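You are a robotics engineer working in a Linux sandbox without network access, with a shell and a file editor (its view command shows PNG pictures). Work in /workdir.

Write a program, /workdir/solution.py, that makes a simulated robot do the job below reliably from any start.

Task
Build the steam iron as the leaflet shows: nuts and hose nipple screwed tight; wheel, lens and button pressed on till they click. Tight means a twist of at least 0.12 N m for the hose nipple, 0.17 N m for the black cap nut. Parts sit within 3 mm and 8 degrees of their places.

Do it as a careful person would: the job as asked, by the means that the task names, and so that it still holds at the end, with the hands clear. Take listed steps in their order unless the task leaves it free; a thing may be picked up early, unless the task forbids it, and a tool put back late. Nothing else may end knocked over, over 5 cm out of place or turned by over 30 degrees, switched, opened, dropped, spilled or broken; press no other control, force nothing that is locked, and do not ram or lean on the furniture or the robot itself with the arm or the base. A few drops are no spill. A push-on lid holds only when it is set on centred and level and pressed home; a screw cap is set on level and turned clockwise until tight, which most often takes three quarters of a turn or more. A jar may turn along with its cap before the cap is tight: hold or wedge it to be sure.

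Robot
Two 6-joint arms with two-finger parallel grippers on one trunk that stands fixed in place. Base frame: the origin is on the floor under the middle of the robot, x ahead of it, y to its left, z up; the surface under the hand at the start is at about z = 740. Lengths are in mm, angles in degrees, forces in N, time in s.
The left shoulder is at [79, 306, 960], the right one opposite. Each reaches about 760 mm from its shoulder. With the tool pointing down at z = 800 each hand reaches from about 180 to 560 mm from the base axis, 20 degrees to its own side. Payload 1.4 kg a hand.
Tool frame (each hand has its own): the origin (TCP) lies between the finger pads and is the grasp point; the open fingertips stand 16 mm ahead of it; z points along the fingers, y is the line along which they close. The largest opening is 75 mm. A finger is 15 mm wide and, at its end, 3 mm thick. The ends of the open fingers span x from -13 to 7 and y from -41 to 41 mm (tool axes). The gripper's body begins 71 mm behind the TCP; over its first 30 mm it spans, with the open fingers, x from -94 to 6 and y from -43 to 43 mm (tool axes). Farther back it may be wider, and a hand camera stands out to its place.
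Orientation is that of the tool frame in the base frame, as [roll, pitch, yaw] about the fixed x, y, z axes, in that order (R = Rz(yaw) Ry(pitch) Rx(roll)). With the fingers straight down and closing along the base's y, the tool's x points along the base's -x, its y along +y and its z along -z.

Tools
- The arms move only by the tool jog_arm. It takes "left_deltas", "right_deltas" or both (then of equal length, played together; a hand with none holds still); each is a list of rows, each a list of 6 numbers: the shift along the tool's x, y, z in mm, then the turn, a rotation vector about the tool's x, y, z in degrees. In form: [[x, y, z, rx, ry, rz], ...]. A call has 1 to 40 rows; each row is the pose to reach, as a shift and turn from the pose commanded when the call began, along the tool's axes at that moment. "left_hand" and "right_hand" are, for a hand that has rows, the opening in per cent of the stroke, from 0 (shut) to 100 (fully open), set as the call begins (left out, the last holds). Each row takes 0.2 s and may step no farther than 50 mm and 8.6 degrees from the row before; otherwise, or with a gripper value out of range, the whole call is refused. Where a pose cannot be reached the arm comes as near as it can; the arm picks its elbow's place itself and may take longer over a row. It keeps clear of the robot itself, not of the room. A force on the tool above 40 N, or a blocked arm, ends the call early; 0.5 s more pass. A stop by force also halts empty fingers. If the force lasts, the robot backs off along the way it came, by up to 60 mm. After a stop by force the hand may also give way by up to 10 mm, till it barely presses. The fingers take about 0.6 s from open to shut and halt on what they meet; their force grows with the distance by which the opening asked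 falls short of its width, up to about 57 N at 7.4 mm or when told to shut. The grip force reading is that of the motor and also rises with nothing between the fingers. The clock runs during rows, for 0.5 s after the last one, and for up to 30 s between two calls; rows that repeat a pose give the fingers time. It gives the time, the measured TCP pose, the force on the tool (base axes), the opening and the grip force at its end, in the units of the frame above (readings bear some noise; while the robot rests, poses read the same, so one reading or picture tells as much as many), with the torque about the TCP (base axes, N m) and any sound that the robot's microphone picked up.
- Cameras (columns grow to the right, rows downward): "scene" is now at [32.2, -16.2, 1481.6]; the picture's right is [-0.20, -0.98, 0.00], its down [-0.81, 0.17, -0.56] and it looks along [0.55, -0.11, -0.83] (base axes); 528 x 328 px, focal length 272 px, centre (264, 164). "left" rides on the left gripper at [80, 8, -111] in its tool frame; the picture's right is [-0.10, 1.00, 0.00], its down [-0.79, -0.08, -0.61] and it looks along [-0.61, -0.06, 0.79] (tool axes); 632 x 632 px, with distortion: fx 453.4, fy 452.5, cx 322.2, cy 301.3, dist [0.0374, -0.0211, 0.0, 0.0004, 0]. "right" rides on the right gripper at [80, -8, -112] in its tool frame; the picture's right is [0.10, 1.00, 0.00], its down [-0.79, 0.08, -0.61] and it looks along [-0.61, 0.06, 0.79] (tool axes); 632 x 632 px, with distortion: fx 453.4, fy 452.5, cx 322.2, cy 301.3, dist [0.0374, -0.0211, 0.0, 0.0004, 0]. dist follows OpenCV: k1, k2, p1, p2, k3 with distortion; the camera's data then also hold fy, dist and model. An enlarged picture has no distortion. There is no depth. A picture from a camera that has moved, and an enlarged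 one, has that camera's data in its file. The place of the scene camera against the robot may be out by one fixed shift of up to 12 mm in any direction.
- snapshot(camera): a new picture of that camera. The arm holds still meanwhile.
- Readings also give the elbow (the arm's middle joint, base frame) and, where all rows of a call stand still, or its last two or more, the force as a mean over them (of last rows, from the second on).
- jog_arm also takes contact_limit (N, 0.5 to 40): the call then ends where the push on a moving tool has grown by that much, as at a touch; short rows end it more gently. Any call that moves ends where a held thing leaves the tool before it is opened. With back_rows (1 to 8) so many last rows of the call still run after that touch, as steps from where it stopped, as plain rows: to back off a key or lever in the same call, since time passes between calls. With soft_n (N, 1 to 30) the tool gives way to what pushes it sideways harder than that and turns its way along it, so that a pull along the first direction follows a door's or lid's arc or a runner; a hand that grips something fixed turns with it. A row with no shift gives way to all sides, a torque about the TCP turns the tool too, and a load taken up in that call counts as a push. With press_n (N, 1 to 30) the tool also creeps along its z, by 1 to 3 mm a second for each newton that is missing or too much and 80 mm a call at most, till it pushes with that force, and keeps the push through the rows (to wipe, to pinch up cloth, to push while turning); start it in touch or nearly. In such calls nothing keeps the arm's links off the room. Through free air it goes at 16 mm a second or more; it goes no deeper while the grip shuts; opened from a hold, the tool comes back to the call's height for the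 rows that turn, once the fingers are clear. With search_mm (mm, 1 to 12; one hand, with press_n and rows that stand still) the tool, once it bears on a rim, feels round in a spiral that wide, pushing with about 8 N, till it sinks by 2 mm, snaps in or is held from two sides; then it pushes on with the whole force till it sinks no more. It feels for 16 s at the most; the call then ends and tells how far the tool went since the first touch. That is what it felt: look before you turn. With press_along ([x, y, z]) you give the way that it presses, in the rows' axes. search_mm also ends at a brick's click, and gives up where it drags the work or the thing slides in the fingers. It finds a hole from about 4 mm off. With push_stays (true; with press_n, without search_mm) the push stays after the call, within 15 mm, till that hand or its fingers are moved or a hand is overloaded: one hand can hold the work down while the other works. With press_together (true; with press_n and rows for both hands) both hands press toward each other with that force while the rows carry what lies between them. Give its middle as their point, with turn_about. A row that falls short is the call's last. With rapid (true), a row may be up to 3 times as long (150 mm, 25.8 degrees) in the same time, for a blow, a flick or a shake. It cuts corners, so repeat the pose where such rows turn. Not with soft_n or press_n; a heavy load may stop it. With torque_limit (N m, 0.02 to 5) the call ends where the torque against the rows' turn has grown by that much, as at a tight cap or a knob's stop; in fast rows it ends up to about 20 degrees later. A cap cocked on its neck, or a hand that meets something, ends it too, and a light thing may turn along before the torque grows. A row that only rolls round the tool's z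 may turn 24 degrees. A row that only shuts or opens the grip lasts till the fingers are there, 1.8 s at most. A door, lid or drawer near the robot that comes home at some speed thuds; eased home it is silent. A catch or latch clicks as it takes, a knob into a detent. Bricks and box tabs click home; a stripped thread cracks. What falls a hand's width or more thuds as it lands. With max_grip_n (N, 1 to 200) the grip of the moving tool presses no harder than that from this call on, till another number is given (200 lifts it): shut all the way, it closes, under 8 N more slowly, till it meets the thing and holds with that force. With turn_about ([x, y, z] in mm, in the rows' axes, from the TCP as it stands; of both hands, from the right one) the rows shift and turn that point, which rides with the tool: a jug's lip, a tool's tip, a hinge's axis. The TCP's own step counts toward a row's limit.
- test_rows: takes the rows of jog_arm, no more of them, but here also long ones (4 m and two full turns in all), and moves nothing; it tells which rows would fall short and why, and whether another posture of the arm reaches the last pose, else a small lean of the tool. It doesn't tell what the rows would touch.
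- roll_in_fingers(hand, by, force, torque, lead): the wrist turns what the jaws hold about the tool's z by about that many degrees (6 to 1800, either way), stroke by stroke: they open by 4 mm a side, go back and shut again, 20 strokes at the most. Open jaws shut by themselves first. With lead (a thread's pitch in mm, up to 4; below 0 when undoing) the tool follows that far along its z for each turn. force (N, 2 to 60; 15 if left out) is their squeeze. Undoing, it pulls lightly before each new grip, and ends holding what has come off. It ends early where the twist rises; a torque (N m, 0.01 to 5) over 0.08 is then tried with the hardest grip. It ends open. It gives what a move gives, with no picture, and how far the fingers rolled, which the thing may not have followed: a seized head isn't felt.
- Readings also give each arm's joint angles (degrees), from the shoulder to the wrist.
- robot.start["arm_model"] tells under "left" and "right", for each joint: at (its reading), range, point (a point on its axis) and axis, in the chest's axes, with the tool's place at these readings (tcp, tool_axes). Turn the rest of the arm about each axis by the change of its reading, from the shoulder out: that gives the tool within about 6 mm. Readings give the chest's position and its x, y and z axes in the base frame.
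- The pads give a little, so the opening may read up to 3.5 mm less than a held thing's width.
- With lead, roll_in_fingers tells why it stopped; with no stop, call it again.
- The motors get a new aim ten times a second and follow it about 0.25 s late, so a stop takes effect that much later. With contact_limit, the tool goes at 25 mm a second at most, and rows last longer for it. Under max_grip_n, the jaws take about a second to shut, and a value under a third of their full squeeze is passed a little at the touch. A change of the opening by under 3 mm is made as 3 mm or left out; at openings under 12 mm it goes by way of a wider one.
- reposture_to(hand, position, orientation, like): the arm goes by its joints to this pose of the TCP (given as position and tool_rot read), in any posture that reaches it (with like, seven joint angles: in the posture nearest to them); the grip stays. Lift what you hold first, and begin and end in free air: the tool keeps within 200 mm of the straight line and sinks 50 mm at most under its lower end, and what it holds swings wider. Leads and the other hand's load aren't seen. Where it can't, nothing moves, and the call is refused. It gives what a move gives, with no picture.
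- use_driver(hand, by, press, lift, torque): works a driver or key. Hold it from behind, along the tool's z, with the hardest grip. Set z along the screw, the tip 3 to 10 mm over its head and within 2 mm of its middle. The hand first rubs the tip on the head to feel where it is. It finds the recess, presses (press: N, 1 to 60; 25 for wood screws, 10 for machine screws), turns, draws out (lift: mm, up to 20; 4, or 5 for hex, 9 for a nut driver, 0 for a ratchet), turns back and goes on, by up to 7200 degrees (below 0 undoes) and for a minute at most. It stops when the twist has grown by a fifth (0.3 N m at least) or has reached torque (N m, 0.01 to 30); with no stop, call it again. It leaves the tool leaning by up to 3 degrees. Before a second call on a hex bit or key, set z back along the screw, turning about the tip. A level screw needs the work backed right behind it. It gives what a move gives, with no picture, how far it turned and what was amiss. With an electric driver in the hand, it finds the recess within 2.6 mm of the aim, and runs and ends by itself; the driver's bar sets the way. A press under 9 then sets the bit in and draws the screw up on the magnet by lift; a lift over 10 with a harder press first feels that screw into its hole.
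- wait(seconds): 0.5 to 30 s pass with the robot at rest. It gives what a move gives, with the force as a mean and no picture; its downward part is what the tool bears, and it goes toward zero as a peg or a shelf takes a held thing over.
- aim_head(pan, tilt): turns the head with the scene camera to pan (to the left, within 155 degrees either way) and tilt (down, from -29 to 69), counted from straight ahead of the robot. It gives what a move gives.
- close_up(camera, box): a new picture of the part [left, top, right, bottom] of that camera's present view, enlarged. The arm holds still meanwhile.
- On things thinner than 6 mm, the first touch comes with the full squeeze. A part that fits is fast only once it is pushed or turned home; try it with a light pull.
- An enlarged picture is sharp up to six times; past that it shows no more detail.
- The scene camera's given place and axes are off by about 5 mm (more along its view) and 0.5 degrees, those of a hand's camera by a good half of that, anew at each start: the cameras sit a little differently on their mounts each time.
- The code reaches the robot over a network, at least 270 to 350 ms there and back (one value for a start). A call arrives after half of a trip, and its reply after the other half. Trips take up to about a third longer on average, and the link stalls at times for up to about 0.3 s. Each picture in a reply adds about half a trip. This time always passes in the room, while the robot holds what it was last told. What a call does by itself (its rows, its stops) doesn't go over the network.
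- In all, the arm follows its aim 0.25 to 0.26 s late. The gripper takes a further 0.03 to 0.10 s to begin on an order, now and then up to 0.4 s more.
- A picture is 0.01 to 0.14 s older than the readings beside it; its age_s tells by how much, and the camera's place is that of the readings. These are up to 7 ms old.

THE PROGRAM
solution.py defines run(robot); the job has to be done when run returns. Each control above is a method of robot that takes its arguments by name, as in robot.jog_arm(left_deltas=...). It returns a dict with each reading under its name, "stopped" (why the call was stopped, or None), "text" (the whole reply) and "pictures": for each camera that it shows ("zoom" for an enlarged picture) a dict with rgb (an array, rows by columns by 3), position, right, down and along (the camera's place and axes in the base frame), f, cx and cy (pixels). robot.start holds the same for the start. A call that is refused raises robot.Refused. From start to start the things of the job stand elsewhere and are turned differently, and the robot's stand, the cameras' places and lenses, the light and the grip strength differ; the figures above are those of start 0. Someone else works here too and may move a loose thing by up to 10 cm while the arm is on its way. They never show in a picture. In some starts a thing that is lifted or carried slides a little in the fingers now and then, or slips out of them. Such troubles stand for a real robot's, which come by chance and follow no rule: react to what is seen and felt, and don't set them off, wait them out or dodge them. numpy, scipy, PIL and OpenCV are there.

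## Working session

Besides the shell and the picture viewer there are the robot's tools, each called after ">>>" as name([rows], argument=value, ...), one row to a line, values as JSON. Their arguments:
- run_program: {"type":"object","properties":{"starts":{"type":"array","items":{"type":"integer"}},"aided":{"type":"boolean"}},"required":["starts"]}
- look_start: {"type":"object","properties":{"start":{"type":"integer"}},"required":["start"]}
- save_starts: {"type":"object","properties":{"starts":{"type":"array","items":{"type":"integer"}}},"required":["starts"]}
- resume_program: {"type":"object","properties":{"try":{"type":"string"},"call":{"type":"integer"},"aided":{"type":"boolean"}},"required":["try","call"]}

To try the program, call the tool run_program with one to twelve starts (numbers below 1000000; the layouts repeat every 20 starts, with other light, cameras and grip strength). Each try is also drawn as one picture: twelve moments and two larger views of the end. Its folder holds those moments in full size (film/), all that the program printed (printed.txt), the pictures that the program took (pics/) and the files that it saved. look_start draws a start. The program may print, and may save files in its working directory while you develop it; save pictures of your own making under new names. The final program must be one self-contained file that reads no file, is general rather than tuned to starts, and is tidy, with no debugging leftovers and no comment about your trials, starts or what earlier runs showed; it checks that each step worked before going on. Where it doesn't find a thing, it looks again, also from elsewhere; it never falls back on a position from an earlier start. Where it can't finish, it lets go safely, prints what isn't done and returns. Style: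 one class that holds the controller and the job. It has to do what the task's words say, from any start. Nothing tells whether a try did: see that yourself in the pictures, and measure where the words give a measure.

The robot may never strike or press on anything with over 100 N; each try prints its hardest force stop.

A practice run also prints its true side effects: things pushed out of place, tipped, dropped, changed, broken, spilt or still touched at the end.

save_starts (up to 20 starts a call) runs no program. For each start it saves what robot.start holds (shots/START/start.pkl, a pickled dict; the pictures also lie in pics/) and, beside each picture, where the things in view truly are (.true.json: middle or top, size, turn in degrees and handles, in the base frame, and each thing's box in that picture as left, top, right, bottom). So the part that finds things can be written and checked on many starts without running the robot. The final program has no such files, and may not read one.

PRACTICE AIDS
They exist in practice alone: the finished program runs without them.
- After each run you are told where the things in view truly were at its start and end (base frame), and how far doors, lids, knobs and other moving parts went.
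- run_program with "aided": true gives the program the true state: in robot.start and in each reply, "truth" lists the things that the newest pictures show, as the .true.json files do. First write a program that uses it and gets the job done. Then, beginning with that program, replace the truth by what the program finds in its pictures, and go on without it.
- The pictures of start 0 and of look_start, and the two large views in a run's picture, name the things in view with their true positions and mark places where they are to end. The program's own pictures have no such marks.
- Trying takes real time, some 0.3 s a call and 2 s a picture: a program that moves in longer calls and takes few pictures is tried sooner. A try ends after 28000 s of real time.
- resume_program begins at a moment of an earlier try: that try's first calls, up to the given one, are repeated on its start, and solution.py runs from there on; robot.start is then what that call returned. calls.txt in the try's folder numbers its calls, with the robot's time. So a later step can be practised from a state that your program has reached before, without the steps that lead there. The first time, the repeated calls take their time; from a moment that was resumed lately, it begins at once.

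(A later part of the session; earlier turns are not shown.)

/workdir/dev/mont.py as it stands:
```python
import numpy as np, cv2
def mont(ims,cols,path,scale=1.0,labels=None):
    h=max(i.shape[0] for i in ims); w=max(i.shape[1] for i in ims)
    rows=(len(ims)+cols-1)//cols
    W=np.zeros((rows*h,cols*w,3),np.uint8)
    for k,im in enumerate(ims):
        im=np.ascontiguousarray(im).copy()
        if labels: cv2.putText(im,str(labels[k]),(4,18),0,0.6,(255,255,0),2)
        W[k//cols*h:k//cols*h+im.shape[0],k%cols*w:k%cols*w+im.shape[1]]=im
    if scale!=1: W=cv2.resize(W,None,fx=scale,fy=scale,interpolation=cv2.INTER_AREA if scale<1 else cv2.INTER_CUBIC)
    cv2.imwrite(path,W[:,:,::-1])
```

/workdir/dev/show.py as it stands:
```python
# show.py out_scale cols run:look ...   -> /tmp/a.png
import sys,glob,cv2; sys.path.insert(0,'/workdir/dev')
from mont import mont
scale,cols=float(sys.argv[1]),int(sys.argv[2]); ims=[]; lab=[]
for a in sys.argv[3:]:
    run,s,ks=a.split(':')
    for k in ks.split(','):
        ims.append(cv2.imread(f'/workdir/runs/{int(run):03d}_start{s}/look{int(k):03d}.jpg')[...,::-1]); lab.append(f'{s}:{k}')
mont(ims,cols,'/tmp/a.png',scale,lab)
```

```bash
cd /workdir && sed -n 18,52p runs/016_start3/log.txt | cut -c1-260; python3 dev/show.py 0.6 3 16:3:1,3,9,12,15,22
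```

```text
  14.3 c16 survey fuse [(0.7, [445.0, 288.0])]
  14.3 c16 survey washer [(0.83, [301.0, -353.0]), (0.83, [294.0, -302.0]), (0.26, [342.0, 440.0]), (0.02, [489.0, -591.0])]
  14.3 c16 station cost 51.28 25.66
  14.3 c16 station [432.15  46.46] -136.83 -> [303.  60.] -90.00 edge 208.00 66.37
  14.3 c16 shift 4.19 left 582 30
  42.4 c17    drive left 26 left deg [0.06, 0.15, 0.77, -1.66, -1.42, -1.25] mm [ 7.46  0.63 -4.17] F [-8.0, 8.9, -3.3] w 16.80
  42.4 c18   look 1 3.0s [0.74] left hand moved [-17.72   8.4   -0.86  -2.28  -2.06  -3.73] sole0:0.74/237 cove0:0.69/118 hand0:0.84/97 post0:0.76/38 post0:0.80/41 nipp0:0.56/54 wash0:0.61/24 wash0:0.68/26
  46.2 c19    drive left 7 left deg [-0.07, 1.12, -1.32, 0.85, -0.18, -0.06] mm [-1.61 -1.02 -2.83] F [0.2, -1.6, 3.3] w 16.80
  46.2 c20   look 2 0.4s [0.78] left hand moved [ 2.06  0.03  0.93 -0.18 -0.09  0.15] sole0:0.78/402 cove0:0.75/50 hand0:0.84/106 post0:0.86/14 post0:0.83/21 nipp0:0.53/59
  49.0 c21    drive left 4 left deg [-0.11, -0.06, 1.41, -1.26, -0.08, 0.1] mm [ 1.31 -0.43 -5.42] F [-5.2, 4.6, 0.2] w 16.80
  49.0 c22   look 3 0.3s [0.78] left hand moved [-1.01  0.79 -0.18  0.11  0.08 -0.06] sole0:0.78/406 cove0:0.79/49 hand0:0.82/107 post0:0.86/12 post0:0.85/17 nipp0:0.57/59
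  51.9 c23    drive left 5 left deg [-0.1, -0.46, -0.17, 0.63, -0.06, 0.09] mm [-1.95  0.69  4.48] F [5.1, -4.6, -0.9] w 16.80
  53.8 c24    drive left 4 left deg [-0.09, -0.87, 3.1, -1.84, -0.06, 0.1] mm [-0.88  0.1  -5.74] F [-0.8, -0.5, 2.3] w 16.80
  54.8 c25    text jog_arm left hand out of reach, approached as far as the arm can: row 1 (row 1: joint 4 at its end (1 is at the shoulder); short by 7.0 mm and 1.0 degrees)
  54.8 c25    drive left 3 left deg [0.0, 0.87, -2.17, 5.97, 0.0, -0.56] mm [-14.93  11.66   5.77] F [-4.2, 2.7, -1.5] w 16.80
  56.8 c26    drive left 5 left deg [0.0, 1.86, -4.76, 7.0, 0.0, -0.53] mm [-12.78   9.31   8.48] F [-0.9, 1.5, -3.5] w 16.80
  58.9 c27    drive left 5 left deg [0.0, 1.12, -3.03, 6.8, 0.0, -0.38] mm [-15.49  11.96   7.41] F [8.4, -8.2, 0.2] w 16.80
  60.9 c28    drive left 5 left deg [0.0, 1.23, -3.13, 6.44, 0.0, -0.44] mm [-13.7   10.93   6.62] F [9.1, -7.7, 0.0] w 16.80
  63.0 c29    drive left 5 left deg [0.0, 0.75, -2.73, 6.54, 0.0, -0.43] mm [-14.96  11.2    8.51] F [11.1, -9.4, 1.0] w 16.80
  66.3 c30    drive left 11 left deg [-0.04, -1.45, 5.0, 2.55, -0.06, -0.64] mm [-21.25  17.83  -4.53] F [-3.2, 1.3, -0.6] w 16.80
  67.9 c31    drive left 3 left deg [0.0, -5.07, 11.17, -0.98, 0.0, 0.07] mm [-19.47  16.91  -0.17] F [2.9, -2.1, 0.7] w 16.80
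  69.0 c32    text jog_arm left hand out of reach, approached as far as the arm can: row 1 (row 1: the arm can't take that pose from this posture; short by 24.0 mm and 4.0 degrees)
  69.0 c32    drive left 5 left deg [0.0, 1.47, 0.22, 6.0, 0.0, 0.0] mm [-22.54  19.41  -8.18] F [-5.5, 3.5, 2.7] w 16.80
  70.7 c33    drive left 3 left deg [0.0, 1.58, -4.88, 8.02, 0.0, 0.0] mm [-13.93  13.09  11.56] F [-1.8, 2.0, -2.1] w 16.80
  72.3 c34    drive left 3 left deg [0.0, 2.89, -5.04, 9.11, 0.0, 0.0] mm [-18.76  16.97   2.49] F [7.8, -5.6, -1.8] w 16.80
  74.3 c35    drive left 5 left deg [0.0, 1.48, -1.46, 6.78, 0.0, 0.04] mm [-19.63  17.43  -1.32] F [-8.1, 7.9, -0.2] w 16.80
  75.6 c36 SETBACK 0 the soleplate was missed
  77.0 c37    drive left 1 left deg [0.0, 1.08, -2.17, 7.29, -0.03, 0.05] mm [-17.94  17.36   1.87] F [10.6, -8.6, 0.7] w 0.00
  84.9 c39    drive left 28 left deg [-0.66, -7.29, -12.82, 14.29, -8.57, -1.29] mm [-14.61  21.33  85.17] F [2.7, 6.1, -1.1] w 8.10
  86.2 c49 survey iron [(0.76, [432.0, 46.0], -137), (0.42, [506.0, -253.0], -82), (0.21, [400.0, 19.0], 38), (0.3, [432.0, 46.0], 43)]
  86.2 c49 survey cover [(0.77, [488.0, -244.0]), (0.3, [488.0, -243.0]), (0.2, [490.0, -255.0])]
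  86.2 c49 survey plate [(0.79, [414.0, 401.0]), (0.65, [414.0, 401.0]), (0.05, [429.0, 393.0])]
  86.2 c49 survey handle [(0.81, [377.0, -232.0]), (0.7, [375.0, -214.0]), (0.28, [382.0, -268.0])]
  86.2 c49 survey element [(0.54, [505.0, 408.0])]
  86.2 c49 survey thermostat [(0.62, [568.0, 279.0]), (0.24, [568.0, 279.0]), (0.13, [580.0, 285.0])]
```

View /tmp/a.png

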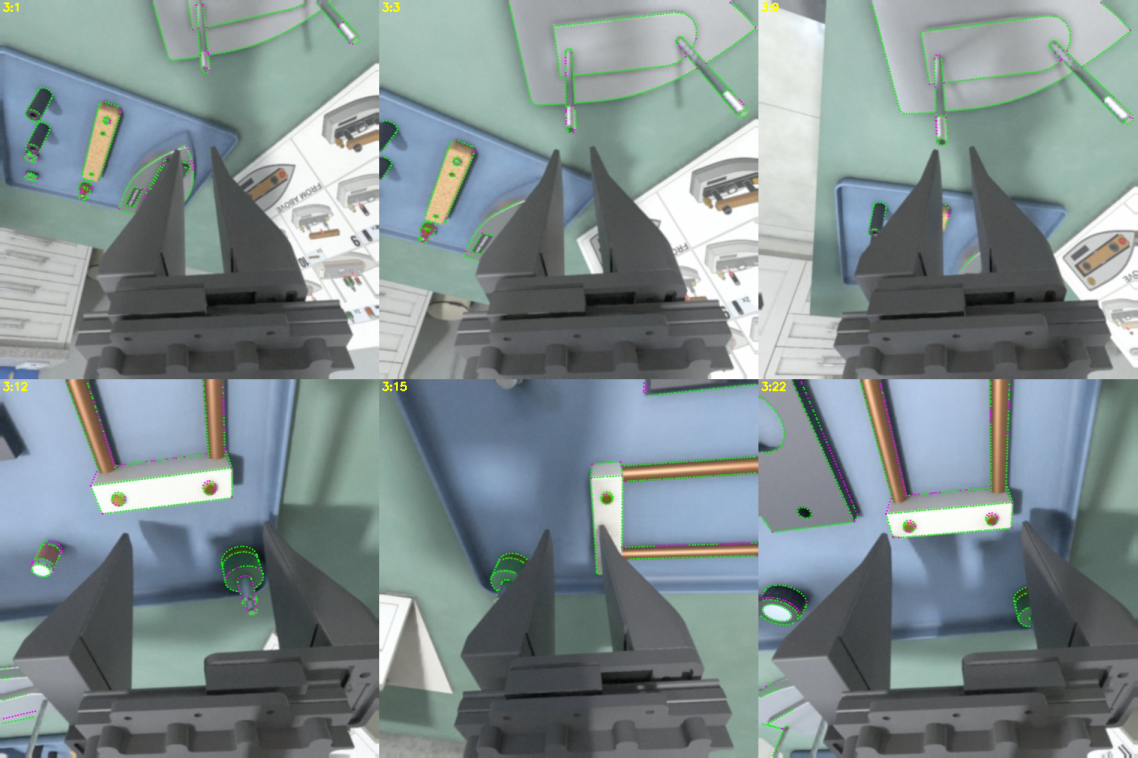

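```bash
cd /workdir && ls runs/016_start3 | head -20; sed -n 17,40p runs/016_start3/calls.txt | cut -c1-420; grep -n 'drive' runs/016_start3/log.txt | sed -n 1,200p | awk 'NR>34 && NR<90' | cut -c1-170
```

```text
calls.txt
film
film.png
log.txt
look001.jpg
look001.pkl
look002.jpg
look002.pkl
look003.jpg
look003.pkl
look004.jpg
look004.pkl
look005.jpg
look005.pkl
look006.jpg
look006.pkl
look007.jpg
look007.pkl
look008.jpg
look008.pkl
17 42.4 s jog_arm
18 42.7 s snapshot
19 46.2 s jog_arm
20 46.5 s snapshot
21 49.0 s jog_arm
22 49.3 s snapshot
23 51.9 s jog_arm
24 53.8 s jog_arm
25 54.8 s jog_arm
26 56.8 s jog_arm
27 58.9 s jog_arm
28 60.9 s jog_arm
29 63.0 s jog_arm
30 66.3 s jog_arm
31 67.9 s jog_arm
32 69.0 s jog_arm
33 70.7 s jog_arm
34 72.3 s jog_arm
35 74.3 s jog_arm
36 75.6 s jog_arm
37 77.0 s jog_arm
38 78.2 s jog_arm
39 84.9 s jog_arm
40 86.2 s aim_head
79: 139.9 c65    drive right 6 left deg [-0.02, 0.36, 0.56, -0.94, 0.45, -0.33] mm [ 1.41 -0.93 -4.31] F [0.6, 1.1, -1.6] w 5.30
80: 141.2 c66    drive right 1 left deg [0.0, 0.0, -0.05, 0.03, 0.0, 0.0] mm [ 0.56 -0.45  0.47] F [1.0, 2.6, -0.9] w 5.30
81: 144.9 c68    drive right 7 left deg [0.0, -0.13, -0.34, 0.32, 0.0, 0.09] mm [-0.15  0.55  2.06] F [0.3, -0.7, -3.5] w 29.10
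84: 154.7 c70    drive right 30 left deg [-0.07, -0.18, 0.54, -0.14, -1.04, 0.25] mm [ 3.46  3.03 -1.46] F [3.4, -8.5, 1.7] w 29.10
85: 161.7 c71    drive left 29 left deg [0.27, 4.28, -8.58, 10.93, 1.22, 0.57] mm [-7.4   7.65 12.36] F [-6.3, 8.0, -1.8] w 17.10
87: 165.2 c73    drive left 6 left deg [0.39, 3.06, -5.74, 10.29, 0.98, 0.34] mm [-13.38  13.32   9.19] F [-4.6, 3.4, 0.8] w 17.10
89: 168.5 c75    drive left 7 left deg [0.22, 3.19, -7.34, 10.82, 0.94, -0.0] mm [-10.54   8.38  14.88] F [-7.4, 6.9, -1.4] w 17.10
91: 171.7 c77    drive left 6 left deg [0.23, 2.64, -6.42, 10.33, 0.95, 0.13] mm [-11.48   9.47  14.24] F [-5.8, 6.9, -1.5] w 17.10
92: 173.9 c78    drive left 6 left deg [0.17, 2.63, -6.81, 10.48, 0.94, 0.13] mm [-11.01   8.61  16.18] F [-6.1, 5.3, -2.0] w 17.10
93: 176.2 c79    drive left 5 left deg [0.0, 2.68, -6.2, 11.15, 0.57, 0.01] mm [-14.02  12.9   11.75] F [6.6, -6.9, -0.5] w 17.10
94: 177.8 c80    drive left 3 left deg [0.0, 0.77, -5.51, 10.61, 0.57, 0.1] mm [-12.57  12.19  19.79] F [1.6, -2.9, -2.4] w 17.10
95: 179.9 c81    drive left 5 left deg [0.0, 0.71, -6.76, 10.99, 0.55, 0.0] mm [-8.9   8.05 25.07] F [0.0, -0.3, -4.2] w 17.10
96: 181.7 c82    drive left 3 left deg [0.0, 0.64, -6.21, 10.76, 0.44, 0.01] mm [-9.73  9.8  22.89] F [1.7, -1.0, -2.4] w 17.10
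97: 183.7 c83    drive left 5 left deg [0.0, 0.57, -6.34, 10.84, 0.43, 0.01] mm [-9.    9.57 23.58] F [1.2, 0.5, -4.0] w 17.10
98: 186.8 c84    drive left 9 left deg [0.08, -0.61, -0.48, 8.96, 0.17, 0.0] mm [-23.11  24.21  12.11] F [-1.6, -0.4, 2.6] w 17.10
99: 188.4 c85    drive left 3 left deg [0.0, -0.46, -0.88, 8.49, 0.0, 0.0] mm [-20.09  21.74  11.81] F [7.2, -7.7, -2.8] w 17.10
100: 190.0 c86    drive left 3 left deg [0.0, -0.06, -0.89, 8.27, 0.01, 0.0] mm [-19.98  21.84   8.78] F [5.5, -6.6, -2.0] w 17.10
101: 191.7 c87    drive left 3 left deg [0.0, -0.35, -0.8, 7.98, 0.0, 0.0] mm [-18.84  21.03   9.93] F [5.2, -5.5, -2.9] w 17.10
102: 193.3 c88    drive left 3 left deg [0.0, -0.09, -0.87, 8.17, 0.0, 0.0] mm [-19.79  21.59   8.21] F [4.6, -4.6, -1.2] w 17.10
103: 195.0 c89    drive left 3 left deg [0.0, -0.57, -0.59, 7.79, 0.0, 0.0] mm [-19.24  20.64   9.91] F [4.9, -6.6, -3.3] w 17.10
105: 197.5 c91    drive left 1 left deg [0.0, -0.03, -0.06, 7.4, 0.0, 0.12] mm [-20.74  23.23   1.12] F [2.7, -2.9, 1.9] w 0.00
106: 206.0 c93    drive left 29 left deg [-0.84, -6.66, -12.29, 13.15, -9.54, -1.48] mm [-15.4   23.25  79.87] F [2.6, 5.0, -0.5] w 8.10
125: 233.6 c104    drive left 38 left deg [0.91, -1.25, 0.96, 6.51, -5.56, 0.09] mm [-28.71  26.39  11.38] F [0.2, 1.4, 2.9] w 75.00
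127: 237.2 c106    drive left 7 left deg [1.08, -1.91, 1.4, 4.2, -5.89, 0.52] mm [-18.75  26.48  15.11] F [-7.8, 0.2, 2.8] w 75.00
129: 240.3 c108    drive left 6 left deg [1.1, -1.28, 0.04, 4.95, -5.49, 0.62] mm [-16.46  24.91  15.17] F [3.9, -0.2, -2.3] w 75.00
131: 243.5 c110    drive left 6 left deg [1.08, -1.14, -0.08, 5.39, -5.45, 0.6] mm [-18.09  24.41  14.56] F [11.4, -1.0, -2.5] w 75.00
132: 245.8 c111    drive left 6 left deg [1.08, -0.98, 0.21, 5.41, -4.9, 0.6] mm [-20.43  23.01  12.04] F [5.5, -0.6, -2.2] w 75.00
133: 247.5 c112    drive left 3 left deg [1.09, -0.83, -0.1, 5.57, -4.91, 0.35] mm [-19.94  22.81  11.87] F [6.3, 0.0, -2.2] w 75.00
134: 249.2 c113    drive left 3 left deg [1.09, -1.0, 0.26, 4.75, -4.83, 0.36] mm [-17.16  22.41  11.85] F [-0.6, 0.5, -2.2] w 75.00
135: 250.8 c114    drive left 3 left deg [1.08, -0.86, 0.0, 4.75, -4.76, 0.54] mm [-16.25  21.81  11.28] F [1.6, -0.3, -2.1] w 75.00
136: 252.4 c115    drive left 3 left deg [1.09, -0.81, -0.04, 5.13, -4.68, 0.53] mm [-18.38  21.81  11.27] F [9.5, -0.9, -1.6] w 75.00
137: 254.1 c116    drive left 3 left deg [0.76, -0.69, -0.23, 5.43, -4.72, 0.28] mm [-19.11  19.02  11.17] F [11.2, -0.3, -2.0] w 75.00
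138: 256.1 c117    drive left 5 left deg [0.73, -0.7, 3.09, 2.35, -4.02, 1.63] mm [-23.63  19.23  -2.88] F [-12.5, 0.9, 7.4] w 74.80
139: 257.9 c118    drive left 3 left deg [0.78, -0.99, 3.92, 2.35, -4.08, 1.43] mm [-25.87  19.59  -3.51] F [-11.2, 0.0, 6.1] w 75.00
140: 259.5 c119    drive left 3 left deg [0.85, -1.57, 3.37, 3.54, -3.95, 1.17] mm [-25.66  20.2    4.11] F [-11.4, -0.4, 2.4] w 75.00
141: 261.1 c120    drive left 3 left deg [1.16, -0.36, 2.57, 3.46, -3.55, 1.09] mm [-25.11  20.13  -2.71] F [-14.4, -1.4, 0.9] w 75.00
142: 262.8 c121    drive left 3 left deg [0.8, -0.01, 2.2, 3.2, -4.3, 0.14] mm [-23.75  18.35  -3.76] F [-7.9, 0.8, 3.2] w 75.00
143: 264.4 c122    drive left 3 left deg [0.78, -0.1, 2.39, 3.04, -4.23, 0.17] mm [-23.75  17.86  -3.88] F [-7.5, -0.8, 2.1] w 75.00
145: 265.8 c123    drive left 1 left deg [0.04, -0.08, 0.3, 3.47, -3.83, 0.69] mm [-15.45  14.42   2.03] F [-7.3, 0.8, -0.3] w 75.00
146: 273.7 c125    drive left 29 left deg [-1.52, -6.51, -13.03, 13.49, -6.1, -1.18] mm [-3.5 20.1 86. ] F [2.6, 6.8, -1.1] w 75.00
165: 299.0 c136    drive left 29 left deg [0.15, 4.2, -9.63, 8.35, -4.55, 1.07] mm [-7.86 15.75  7.2 ] F [-16.3, 0.3, -0.9] w 26.90
167: 302.6 c138    drive left 7 left deg [0.7, -0.95, 2.04, 3.11, -4.51, 0.97] mm [-19.81  19.58   2.33] F [-0.3, 1.2, 2.1] w 26.90
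169: 305.6 c140    drive left 6 left deg [0.56, -1.96, 2.11, 1.99, -4.58, 0.63] mm [-12.11  16.31   9.37] F [-7.5, -1.0, 1.5] w 26.90
171: 308.4 c142    drive left 5 left deg [0.36, 0.58, -2.59, 4.63, -4.68, 0.43] mm [-11.34  14.36   7.99] F [8.8, -0.2, -2.0] w 26.90
172: 310.4 c143    drive left 5 left deg [0.36, -1.59, 3.12, 2.06, -4.48, 0.38] mm [-17.41  13.65   3.07] F [0.4, -0.5, 1.2] w 26.90
173: 312.0 c144    drive left 3 left deg [0.02, -0.05, -0.19, 3.62, -4.3, 0.67] mm [-14.32  13.42   4.38] F [0.9, 1.4, -0.1] w 26.90
174: 314.1 c145    drive left 5 left deg [0.19, 1.88, -5.21, 5.43, -4.34, 0.2] mm [-7.41 15.59  7.9 ] F [-5.7, -0.4, -2.9] w 26.90
175: 315.7 c146    drive left 3 left deg [0.03, 0.78, -2.77, 3.83, -4.41, 0.44] mm [-7.31 14.07  6.75] F [6.9, 0.4, -1.1] w 26.90
176: 317.7 c147    drive left 5 left deg [0.14, -0.59, -0.71, 3.31, -4.31, 0.22] mm [-9.98 14.37  9.78] F [9.6, 1.1, -2.3] w 26.90
177: 319.8 c148    drive left 5 left deg [0.49, -0.66, -0.9, 3.38, -3.61, 0.09] mm [-9.18 13.71 10.97] F [9.3, -0.7, -2.4] w 26.90
178: 321.7 c149    drive left 4 left deg [0.74, -5.63, 8.46, 0.48, -3.64, 1.27] mm [-21.48  15.03  15.68] F [3.4, 0.3, 0.5] w 26.90
179: 323.6 c150    drive left 3 left deg [0.72, -1.45, 1.54, 2.06, -3.62, 0.09] mm [-10.7   14.54   7.58] F [-0.6, -2.1, -1.4] w 26.90
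180: 325.2 c151    drive left 3 left deg [0.62, -1.64, 2.24, 1.41, -3.62, 0.0] mm [-10.07  13.6    6.15] F [3.4, -0.8, -2.9] w 26.90
181: 327.3 c152    drive left 5 left deg [0.52, -1.74, 2.89, 0.08, -3.62, 0.08] mm [-6.53 13.07  3.59] F [5.4, 0.1, -2.9] w 26.90
182: 329.3 c153    drive left 5 left deg [0.33, 1.35, -4.02, 4.04, -3.8, 0.0] mm [-6.39 12.14  6.31] F [7.2, -1.1, -3.8] w 26.90
```

```bash
cd /workdir && grep -h ' text ' runs/016_start*/log.txt | sed 's/^ *[0-9.]* c[0-9]* *text //' | sed 's/[0-9.]\+/N/g' | sort | uniq -c | sort -rn | cut -c1-300 | head -40; grep -c 'out of reach' runs/016_start*/log.txt
```

```text
     22 jog_arm heard: snap
     16 jog_arm left hand out of reach, approached as far as the arm can: row N (row N: joint N at its end (N is at the shoulder); short by N mm and N degrees)
      4 jog_arm the left tool went since the first touch: [N, -N, -N]
      3 jog_arm left hand out of reach, approached as far as the arm can: row N (row N: the arm can't take that pose from this posture; short by N mm and N degrees)
      2 jog_arm the right tool went since the first touch: [N, -N, -N]
      2 jog_arm the left tool went since the first touch: [N, N, -N]
      1 jog_arm the right tool went since the first touch: [N, N, -N] | stopped in row N (right hand): it sank and bears again, or is held from two sides; the commanded pose is now the measured one
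      1 jog_arm the right tool went since the first touch: [N, N, -N]
      1 jog_arm the right tool went since the first touch: [N, -N, -N] | stopped in row N (right hand): it sank and bears again, or is held from two sides; the commanded pose is now the measured one
      1 jog_arm the right tool went since the first touch: [-N, N, N]
      1 jog_arm the right tool went since the first touch: [-N, -N, -N]
      1 jog_arm the left tool went since the first touch: [-N, N, -N] | heard: snap | stopped in row N (left hand): it sank and bears again, or is held from two sides; the commanded pose is now the measured one
      1 jog_arm the left tool went since the first touch: [-N, -N, -N] | stopped in row N (left hand): it sank and bears again, or is held from two sides; the commanded pose is now the measured one
      1 jog_arm stopped in row N (right hand): the held thing left the tool; the commanded pose is now the measured one
      1 jog_arm stopped in row N (right hand): the force on the tool passed its limit at N N (the readings are from after the stop); the commanded pose is now the measured one
      1 jog_arm stopped in row N (right hand): the force on the tool changed by as much as was asked; the commanded pose now lies on the row's line, as far along as the tool got
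      1 jog_arm stopped in row N (left hand): the force on the tool passed its limit at N N (the readings are from after the stop); the commanded pose is now the measured one
      1 jog_arm left hand out of reach, approached as far as the arm can: row N (row N: joint N, N at its end (N is at the shoulder); short by N mm and N degrees)
      1 jog_arm heard: thud | stopped in row N (left hand): the held thing left the tool; the commanded pose is now the measured one
runs/016_start0/log.txt:0
runs/016_start12/log.txt:0
runs/016_start13/log.txt:0
runs/016_start16/log.txt:2
runs/016_start18/log.txt:0
runs/016_start19/log.txt:0
runs/016_start2/log.txt:0
runs/016_start24/log.txt:0
runs/016_start3/log.txt:20
runs/016_start30/log.txt:0
runs/016_start5/log.txt:0
runs/016_start7/log.txt:1
```

```bash
cd /workdir && for s in 5; do grep -v '   drive\|survey' runs/016_start$s/log.txt | cut -c1-330 | awk '/way washer/{f=1} f' | head -70; done
```

```text
1173.7 c640 way washer 13 7.87 right 4 22
1183.6 c644   look 114 0.2s [0.79] right hand moved [-0.18 -1.82  1.36 -0.07 -0.35 -0.07] wash0:0.76/58 wash0:0.74/43 wash1:0.79/153 wash1:0.80/120
1199.8 c651   look 115 0.2s [0.78 0.64] right hand moved [-0.12 -0.37 -1.81 -0.3  -0.43 -0.02] sole0:0.79/24 wash0:0.64/49 cove0:0.78/33 hand0:0.77/130
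1199.8 c651      load moved [-0.11 -0.25 -0.91 -1.17 -0.82  0.02]
1204.2 c656   look 116 0.5s [0.79 0.7 ] right hand moved [ 0.31  0.18 -0.08  0.07  0.02  0.07] sole0:0.68/25 wash0:0.70/52 cove0:0.77/46 hand0:0.77/118 wash1:0.70/130 hand1:0.78/160 cove2:0.83/74 post2:0.69/10 hand2:0.80/68
1204.2 c656      load moved [-0.65 -0.65  0.28 -1.75 -1.57 -0.03]
1204.2 c656 hover washer 1.60
1212.4 c662   look 117 0.6s [0.83 0.72] right hand moved [-0.16 -0.19  0.08 -0.06  0.02 -0.05] sole0:0.65/25 wash0:0.72/50 cove0:0.83/29 hand0:0.81/108 wash1:0.71/126 hand1:0.83/136 cove2:0.81/71 post2:0.68/10 hand2:0.79/60
1212.4 c662      load moved [ 0.07  0.18 -0.09 -0.19  0.11 -0.  ]
1212.4 c662 hover washer 0.64
1217.7 c666   look 118 0.5s [0.84 0.71] right hand moved [0.36 0.1  0.14 0.09 0.02 0.01] sole0:0.75/25 wash0:0.71/39 cove0:0.81/27 hand0:0.85/101 wash1:0.65/95 hand1:0.84/129 cove2:0.81/76 whee2:0.16/9 post2:0.68/10 hand2:0.79/66
1217.7 c666      load moved [-0.05  0.02  0.03 -0.33  0.34  0.  ]
1217.7 c666 entered washer 4.76 [ 6.45  6.63  7.11  1.28 -0.89 -0.13]
1222.9 c667 seated washer 9.86 False
1227.1 c673   look 119 0.8s [0.71 0.28] right hand moved [-0.3  -0.39 -1.07 -0.12  0.02  0.01] sole0:0.56/25 cove0:0.65/12 hand0:0.76/107 wash0:0.26/38 sole1:0.67/59 hand1:0.79/270 wash1:0.25/99 sole2:0.60/25 cove2:0.82/103 whee2:0.48/30 post2:0.68/10 hand2:0.81/112 wash2:0.28/31
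1227.1 c673   look 120 1.0s [0.69 0.32] right hand moved [ 0.14 -0.2  -1.13 -0.08  0.04 -0.06] sole0:0.46/13 cove0:0.65/12 hand0:0.76/108 wash0:0.32/61 sole1:0.59/29 hand1:0.80/271 wash1:0.25/155 sole2:0.66/20 cove2:0.83/102 whee2:0.49/30 post2:0.68/10 hand2:0.81/112 wash2:0.27/49
1233.0 c677   look 121 0.4s [0.73 0.37] right hand moved [0. 0. 0. 0. 0. 0.] sole0:0.66/34 cove0:0.83/115 whee0:0.47/30 post0:0.68/10 hand0:0.78/155 wash0:0.37/25
1233.0 c677   look 122 0.4s [0.72 0.28] right hand moved [0. 0. 0. 0. 0. 0.] sole0:0.52/34 cove0:0.83/115 whee0:0.49/30 post0:0.68/10 hand0:0.78/155 wash0:0.28/25
1233.0 c678   look 123 0.0s [0.] right hand moved [0. 0. 0. 0. 0. 0.] 
1233.0 c678   look 124 0.0s [0.] right hand moved [0. 0. 0. 0. 0. 0.] 
1233.0 c678 SETBACK 13 the washer is not seen on its seat
1245.8 c698 SETBACK 13 the washer cannot be reached on the iron
1260.5 c715 SETBACK 13 the washer cannot be reached on the iron
1275.6 c732 SETBACK 13 the washer cannot be reached on the iron
1290.1 c749 SETBACK 13 the washer cannot be reached on the iron
1304.2 c766 SETBACK 13 the washer cannot be reached on the iron
1318.2 c783 SETBACK 13 the washer cannot be reached on the iron
```

```bash
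cd /workdir && python3 dev/show.py 0.7 1 16:5:116,118,119
```

```text
(no output)
```

View /tmp/a.png

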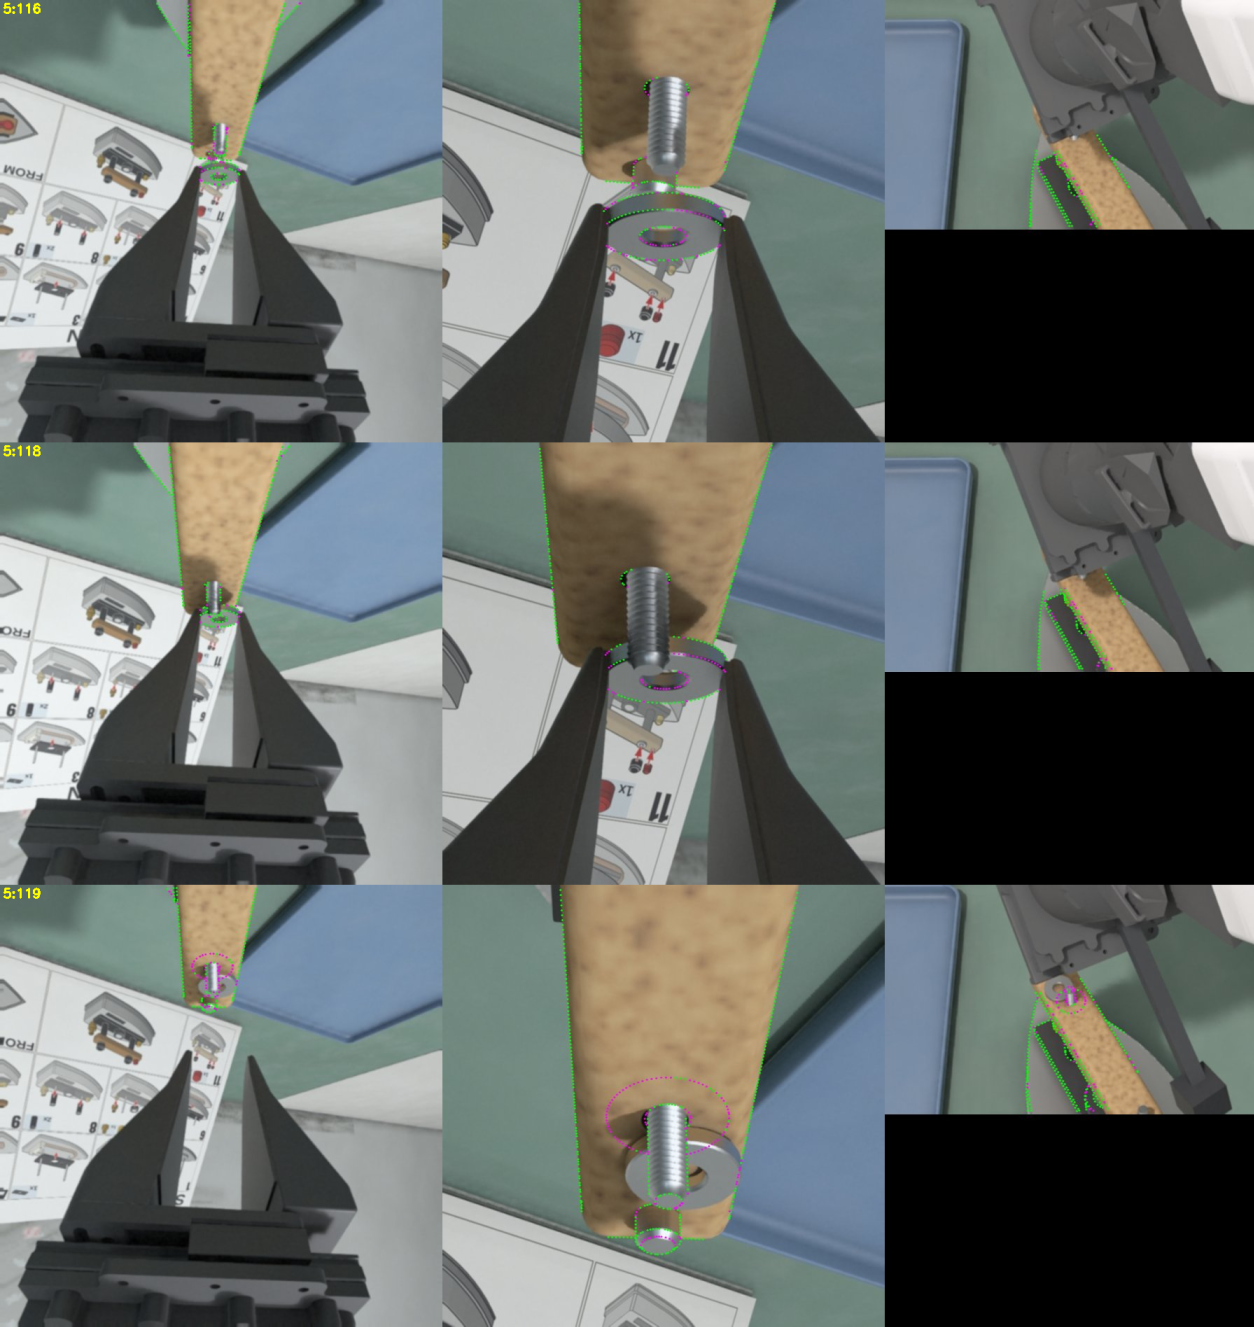

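```bash
cd /workdir && for s in 7; do grep -v 'survey [a-hj-z]' runs/016_start$s/log.txt | cut -c1-260 | awk '/way cover/{f=1} f' | head -100; done
```

```text
 451.2 c235 way cover 6 5.95 right 23 0
 461.3 c236    drive left 32 left deg [-0.13, 0.11, 0.29, -0.39, 0.1, 0.2] mm [ 1.46  0.54 -2.02] F [3.0, 7.6, 1.9] w 22.30
 469.3 c237    drive right 34 left deg [-0.73, 3.02, -4.44, 1.69, 0.22, -0.07] mm [ 5.59 -8.57 -6.32] F [5.8, 1.6, 1.4] w 48.90
 469.3 c238   look 42 0.8s [0.78] right hand moved [ 6.71 -0.46  1.42  0.03 -2.32 -0.51] sole0:0.72/126 elem0:0.73/105 cove0:0.78/285 hand0:0.79/150 post0:0.72/51 plat0:0.79/58 ther0:0.75/17 spac0:0.62/17
 473.5 c239    drive right 8 left deg [-0.54, 3.49, -5.6, 2.74, 0.03, -0.37] mm [ 3.84 -3.33 -5.15] F [-9.2, -0.1, 0.7] w 48.90
 473.5 c240   look 43 0.5s [0.79] right hand moved [-0.01 -0.05  0.3  -0.12  0.04  0.08] sole0:0.77/107 elem0:0.68/90 cove0:0.79/427 hand0:0.70/141 post0:0.78/26 plat0:0.73/34 spac0:0.59/24
 476.8 c241    drive right 4 left deg [-0.53, 2.61, -4.44, 1.71, -0.09, -0.19] mm [ 6.02 -2.69 -2.7 ] F [-14.7, -1.0, -1.4] w 48.90
 478.8 c242    drive right 5 left deg [-0.15, 0.64, -2.79, 1.31, 0.18, 0.0] mm [ 5.14 -2.65  6.58] F [2.6, -0.3, 0.7] w 48.90
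 480.5 c243    drive right 3 left deg [-0.14, 0.61, -2.32, 1.14, 0.17, 0.0] mm [ 4.05 -2.61  4.84] F [15.5, 0.2, -0.9] w 48.90
 482.6 c244    drive right 5 left deg [-0.6, 0.0, -2.53, 0.41, 0.06, -0.05] mm [10.09 -3.36 11.12] F [2.8, 0.4, -1.2] w 48.90
 484.4 c245    drive right 3 left deg [-0.41, 0.1, -2.5, 0.21, 0.0, -0.25] mm [10.06 -1.32  9.75] F [-4.1, 0.6, -2.2] w 48.90
 486.2 c246    drive right 3 left deg [-0.01, 0.03, -2.28, 0.12, -0.18, -0.05] mm [9.35 0.01 9.63] F [4.7, -0.4, -2.8] w 48.90
 488.4 c247    drive right 5 left deg [-0.21, 4.44, -3.96, 1.62, 0.06, -0.04] mm [ -1.92  -0.91 -21.5 ] F [0.1, 0.9, 3.1] w 48.90
 490.1 c248    drive right 3 left deg [0.0, 2.21, -3.68, 1.79, 0.18, 0.0] mm [ 2.94 -1.4  -2.68] F [-5.6, -1.3, 1.0] w 48.90
 492.2 c249    drive right 5 left deg [0.0, 0.95, -2.28, 0.22, 0.21, -0.02] mm [ 6.94 -1.13  1.68] F [-7.8, -1.8, 3.5] w 49.10
 494.4 c250    drive right 5 left deg [-0.03, 0.96, -2.05, -0.13, 0.13, -0.03] mm [ 7.56 -1.26  0.75] F [1.8, -0.7, -0.6] w 49.10
 496.5 c251    drive right 5 left deg [-0.04, 0.4, -0.84, -1.35, 0.09, -0.02] mm [ 8.57 -1.15  0.36] F [12.3, -0.2, 2.6] w 49.10
 498.6 c252    drive right 5 left deg [-0.01, 0.59, -1.15, -1.2, 0.17, 0.0] mm [ 8.89 -1.08  0.12] F [6.5, -0.8, 2.3] w 49.10
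 505.7 c254    drive right 21 left deg [-0.9, -2.23, 0.34, -1.82, 0.05, -0.22] mm [10.62 -3.14 16.77] F [11.5, 7.1, 0.0] w 37.80
 505.7 c255   look 44 0.5s [0.78 0.76] right hand moved [ 1.69 -2.14 -0.23 -1.2   0.15  0.32] sole0:0.78/35 cove0:0.76/654 whee0:0.76/56 lens0:0.57/23 butt0:0.74/12
 505.7 c255      load moved [-1.38  1.52  0.69  2.36  1.56  0.08]
 509.7 c256    drive right 9 left deg [-0.49, -0.6, 0.65, -0.85, -0.8, -0.24] mm [ 2.64 -1.67  1.4 ] F [1.8, 1.7, -5.4] w 37.80
 512.2 c257    drive right 7 left deg [-0.49, -0.16, 0.27, -1.19, 0.61, -0.26] mm [ 6.05 -0.68  0.83] F [6.7, 8.8, -0.4] w 37.80
 514.3 c258    drive right 5 left deg [0.0, 0.08, -0.16, -0.51, 0.71, -0.35] mm [ 4.11 -0.31  0.64] F [0.4, 0.0, -3.3] w 37.80
 516.5 c259    drive right 5 left deg [-0.01, 0.04, -0.05, -0.42, 0.32, -0.6] mm [ 3.   -0.54  0.24] F [1.1, 0.1, -2.0] w 37.80
 518.6 c260    drive right 5 left deg [-0.01, 0.01, 0.0, 0.04, 0.45, -0.53] mm [ 1.8  -2.34 -0.28] F [2.4, 3.0, -1.3] w 37.80
 520.7 c261    drive right 5 left deg [-0.03, 0.0, 0.0, 0.0, -0.01, -0.05] mm [ 0.81 -1.23 -0.15] F [1.5, 2.6, -1.7] w 37.80
 520.7 c264   look 45 0.7s [0.81] right hand moved [-2.41  4.47 -2.08 -0.34 -0.4  -0.2 ] cove0:0.77/650 whee0:0.77/60 nut 0:0.68/25 lens0:0.66/25 butt0:0.71/25 cove1:0.81/617 sole2:0.30/30 cove2:0.79/221
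 520.7 c264      load moved [ 0.41  0.05 -0.04  0.07 -0.5   0.01]
 520.7 c264 hover cover 10.72
 525.3 c265    drive right 5 left deg [-0.41, -0.41, -0.07, 0.82, 0.34, 0.02] mm [ 0.87 -3.74  2.92] F [5.5, 7.1, -3.0] w 37.80
 527.4 c266    drive right 5 left deg [0.0, -0.31, -0.03, 0.41, 0.21, 0.0] mm [ 0.39 -1.4   2.23] F [6.0, 5.9, -4.0] w 37.80
 529.6 c267    drive right 5 left deg [0.0, -0.34, 0.06, -0.22, 0.06, 0.0] mm [1.38 0.4  2.26] F [5.2, 5.1, -4.1] w 37.80
 531.7 c268    drive right 5 left deg [0.0, 0.07, -0.0, -0.17, 0.0, 0.0] mm [ 0.87 -0.28 -0.53] F [5.7, 5.5, -3.2] w 37.80
 533.8 c269    drive right 5 left deg [0.0, 0.0, -0.07, 0.11, 0.0, 0.0] mm [ 0.61 -1.14  0.29] F [3.9, 3.1, -1.9] w 37.80
 533.8 c272   look 46 0.6s [0.8] right hand moved [-0.2   1.1  -0.21 -0.15 -0.13  0.03] cove0:0.79/651 whee0:0.79/59 nut 0:0.74/22 lens0:0.70/25 butt0:0.68/25 cove1:0.80/618 sole2:0.32/36 cove2:0.78/236
 533.8 c272      load moved [ 0.03 -0.01 -0.   -0.   -0.03 -0.  ]
 533.8 c272 hover cover 4.28
 538.3 c273    drive right 5 left deg [-0.37, 0.0, -0.07, 0.48, -0.06, 0.0] mm [-0.01 -1.56 -0.03] F [2.5, 4.2, -2.3] w 37.80
 540.4 c274    drive right 5 left deg [-0.21, 0.0, 0.0, -0.36, -0.03, -0.3] mm [1.24 1.22 0.08] F [0.0, 1.1, -3.9] w 37.80
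 542.6 c275    drive right 5 left deg [0.0, 0.02, 0.0, -0.29, 0.01, -0.23] mm [ 1.06  0.11 -0.14] F [1.9, 1.2, -2.4] w 37.80
 544.7 c276    drive right 5 left deg [0.0, 0.0, 0.01, -0.08, 0.0, -0.07] mm [ 0.36 -0.67 -0.1 ] F [2.4, 2.4, -2.1] w 37.80
 546.7 c277    drive right 5 left deg [0.0, 0.01, -0.02, 0.03, 0.0, -0.14] mm [ 0.45 -0.88 -0.13] F [1.9, 2.6, -1.6] w 37.80
 546.7 c280   look 47 0.6s [0.8] right hand moved [ 0.36  0.67  0.26  0.08 -0.03 -0.04] cove0:0.78/651 whee0:0.78/60 nut 0:0.72/10 lens0:0.67/25 butt0:0.66/25 cove1:0.79/618 sole2:0.31/37 elem2:0.74/10 cove2:0.80/227
 546.7 c280      load moved [ 0.02 -0.   -0.01 -0.01 -0.03  0.  ]
 546.7 c280 hover cover 2.25
 551.3 c281    drive right 5 left deg [0.0, 0.0, 0.06, 0.31, 0.15, -0.12] mm [ 0.09 -1.89 -0.64] F [2.4, 2.1, -2.2] w 37.80
 553.4 c282    drive right 5 left deg [0.0, 0.0, -0.04, 0.18, 0.34, 0.0] mm [ 0.82 -0.75  0.22] F [3.6, 3.3, -1.8] w 37.80
 555.5 c283    drive right 5 left deg [0.0, 0.04, -0.08, 0.0, 0.11, -0.22] mm [ 0.87 -0.28  0.04] F [1.1, 0.7, -3.8] w 37.80
 557.7 c284    drive right 5 left deg [0.0, 0.0, 0.02, 0.0, 0.0, 0.05] mm [ 0.71 -0.41 -0.09] F [3.0, 2.9, -2.3] w 37.80
 559.8 c285    drive right 5 left deg [0.0, 0.04, -0.09, 0.0, 0.0, -0.18] mm [ 0.78 -0.33  0.03] F [3.2, 3.5, -2.8] w 37.80
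 559.8 c288   look 48 1.2s [0.8] right hand moved [-0.03  0.01 -0.04 -0.02  0.12  0.05] cove0:0.78/651 whee0:0.80/60 lens0:0.65/25 butt0:0.67/25 cove1:0.80/618 sole2:0.33/39 elem2:0.85/15 cove2:0.78/224
 559.8 c288      load moved [ 0.02 -0.01  0.01  0.   -0.04  0.  ]
 559.8 c288 hover cover 1.12
 564.4 c289    drive right 5 left deg [0.0, 0.0, 0.03, 0.0, 0.21, 0.05] mm [ 0.75 -0.67 -0.18] F [3.9, 4.3, -2.2] w 37.80
 566.5 c290    drive right 5 left deg [0.0, 0.07, -0.13, 0.0, 0.01, 0.0] mm [ 0.84 -0.38 -0.03] F [4.0, 5.1, -0.9] w 37.80
 566.5 c293   look 49 0.7s [0.79] right hand moved [-0.02  0.19 -0.05  0.05  0.09 -0.04] cove0:0.78/650 whee0:0.78/61 lens0:0.65/25 butt0:0.66/26 cove1:0.79/618 sole2:0.30/39 cove2:0.76/223
 566.5 c293      load moved [-0.01 -0.   -0.01  0.   -0.    0.01]
 566.5 c293 hover cover 1.16
 571.6 c294    drive right 7 left deg [-0.24, 1.82, 0.18, -0.89, 0.22, 0.18] mm [  1.25  -0.45 -14.37] F [5.1, 6.9, 4.8] w 37.80
 571.6 c297   look 50 0.6s [0.8] right hand moved [ 0.06 -0.12 -0.08  0.07 -0.02  0.03] cove0:0.77/651 whee0:0.77/59 nut 0:0.77/12 lens0:0.67/25 butt0:0.68/25 cove1:0.80/617 sole2:0.39/40 cove2:0.78/248
 571.6 c297      load moved [-0.08  0.02  0.04  0.04  0.09 -0.01]
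 571.6 c297 entered cover -3.34 [-2.89  1.02 14.38  0.98 -0.6   0.33]
 575.6 c298    drive right 1 left deg [0.0, 0.0, 0.02, 0.0, 0.0, 0.0] mm [ 0.34 -0.81 -0.46] F [4.4, 2.9, -2.4] w 37.80
 577.4 c299    drive right 3 left deg [-0.22, 0.69, -1.22, 0.54, 0.02, -0.02] mm [2.25 2.37 0.72] F [-6.0, -6.5, -4.9] w 37.80
 579.1 c300    drive right 3 left deg [0.0, 0.01, 0.13, -0.4, 0.17, 0.0] mm [ 0.93 -0.26 -0.9 ] F [0.9, 1.3, -2.1] w 37.80
 581.3 c301    drive right 5 left deg [0.0, 0.17, 0.0, -0.22, 0.06, 0.0] mm [ 0.82 -0.28 -0.98] F [-1.5, -1.7, -1.7] w 37.80
 583.4 c302    drive right 5 left deg [0.0, 0.11, 0.01, 0.22, 0.0, -0.11] mm [-0.13 -2.02 -1.08] F [-2.2, -3.0, -2.0] w 37.80
 585.5 c303    drive right 5 left deg [0.0, 0.05, -0.01, 0.19, 0.0, 0.18] mm [ 0.54 -0.85 -0.53] F [2.6, 2.2, -3.3] w 37.80
 587.7 c304    drive right 5 left deg [-0.03, 0.15, 0.0, -0.08, 0.0, 0.06] mm [ 1.57 -0.52 -0.7 ] F [-1.1, -2.2, -2.0] w 37.80
 587.7 c307   look 51 0.7s [0.8] right hand moved [-0.31 -0.18 -0.27 -0.03  0.16 -0.04] cove0:0.77/651 whee0:0.78/60 lens0:0.67/25 butt0:0.67/25 cove1:0.80/618 sole2:0.32/38 elem2:0.85/9 cove2:0.79/241
 587.7 c307      load moved [-0.   -0.03 -0.01 -0.03  0.01 -0.01]
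 587.7 c307 hover cover 1.72
 592.4 c308    drive right 5 left deg [0.0, 0.21, -0.11, -0.04, -0.14, 0.05] mm [ 0.61 -0.28 -0.8 ] F [-1.7, -1.9, -0.6] w 37.80
 594.5 c309    drive right 5 left deg [0.0, 0.03, -0.07, 0.07, 0.0, 0.03] mm [ 0.54 -0.91 -0.12] F [0.6, 0.4, -2.3] w 37.80
 596.7 c310    drive right 5 left deg [-0.0, 0.09, 0.01, 0.0, -0.02, 0.0] mm [ 0.56 -1.03 -0.71] F [-0.1, -0.5, -1.6] w 37.80
 598.8 c311    drive right 5 left deg [0.0, 0.0, 0.0, 0.0, 0.22, 0.13] mm [ 1.09 -1.51 -0.38] F [1.3, 2.2, -2.2] w 37.80
 600.9 c312    drive right 5 left deg [0.0, 0.0, 0.11, 0.0, -0.0, 0.0] mm [-0.21 -0.33 -0.57] F [1.5, 0.8, -3.1] w 37.80
 600.9 c315   look 52 0.9s [0.8] right hand moved [ 0.02  0.06 -0.08 -0.04  0.07  0.05] cove0:0.77/651 whee0:0.80/60 lens0:0.71/25 butt0:0.67/25 cove1:0.80/618 sole2:0.28/38 cove2:0.79/239
 600.9 c315      load moved [ 0.03  0.01  0.    0.01 -0.04  0.  ]
 600.9 c315 hover cover 0.53
 606.0 c316    drive right 7 left deg [-0.17, 1.36, 0.51, -0.94, -0.06, 0.32] mm [ -0.34  -0.15 -12.1 ] F [0.6, 0.5, 7.0] w 37.80
 606.0 c319   look 53 0.8s [0.8] right hand moved [ 0.73 -0.12  0.62  0.25 -0.   -0.05] cove0:0.78/657 whee0:0.80/60 lens0:0.65/25 butt0:0.64/25 cove1:0.80/617 sole2:0.35/42 cove2:0.77/244
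 606.0 c319      load moved [-0.73 -0.78  0.03 -1.06  0.99 -0.13]
 606.0 c319 entered cover -1.59 [ 0.82  0.49 13.31 -0.28  0.23  0.41]
 609.9 c320    drive right 1 left deg [0.0, 0.1, -0.04, 0.09, 0.02, 0.0] mm [-0.05 -0.74 -0.79] F [0.5, -0.6, -2.7] w 37.80
 611.6 c321    drive right 3 left deg [0.04, -0.4, -0.01, 0.12, -0.01, -0.07] mm [ 0.13 -0.69  2.84] F [8.9, 8.0, -0.7] w 37.80
 613.8 c322    drive right 5 left deg [0.0, -0.38, 0.01, 0.0, 0.0, 0.0] mm [ 0.53 -0.52  2.47] F [2.3, 2.8, -5.4] w 37.80
 615.9 c323    drive right 5 left deg [0.0, -0.16, 0.01, 0.0, 0.0, 0.0] mm [ 0.48 -0.68  0.76] F [3.0, 2.7, -5.2] w 37.80
 617.9 c324    drive right 5 left deg [0.0, 0.01, 0.0, 0.0, 0.0, 0.0] mm [ 0.3  -0.86 -0.44] F [5.1, 5.6, -3.0] w 37.80
 620.0 c325    drive right 5 left deg [0.0, 0.01, -0.09, 0.12, 0.0, -0.05] mm [ 0.85 -0.22  0.26] F [3.5, 3.6, -2.5] w 37.80
 620.0 c328   look 54 0.7s [0.8] right hand moved [-0.04 -0.21 -0.41 -0.29  0.17  0.04] cove0:0.78/657 whee0:0.77/60 lens0:0.68/25 butt0:0.69/25 cove1:0.80/618 sole2:0.23/37 cove2:0.78/239
 620.0 c328      load moved [-0.04 -0.04  0.   -0.02  0.01  0.  ]
 620.0 c328 hover cover 1.25
 624.7 c329    drive right 5 left deg [0.0, 0.05, -0.08, 0.06, -0.12, 0.01] mm [ 1.33 -0.38  0.01] F [5.9, 5.3, -4.5] w 37.80
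 624.7 c332   look 55 0.8s [0.8] right hand moved [-0.02  0.08 -0.25 -0.07  0.12  0.05] cove0:0.77/656 whee0:0.76/60 lens0:0.65/25 butt0:0.62/25 cove1:0.80/618 sole2:0.16/37 cove2:0.78/243
 624.7 c332      load moved [-0.01 -0.01  0.01  0.01 -0.01  0.  ]
 624.7 c332 hover cover 0.59
 630.0 c333    drive right 7 left deg [-0.18, 1.49, 0.72, -1.23, -0.3, 0.06] mm [  0.92  -1.46 -14.32] F [6.5, 5.7, 2.9] w 37.80
 630.0 c336   look 56 0.8s [0.81] right hand moved [ 0.2   0.03  0.27  0.21 -0.09 -0.14] cove0:0.78/656 whee0:0.75/60 lens0:0.68/25 butt0:0.68/26 cove1:0.81/616 sole2:0.27/41 cove2:0.78/240
```

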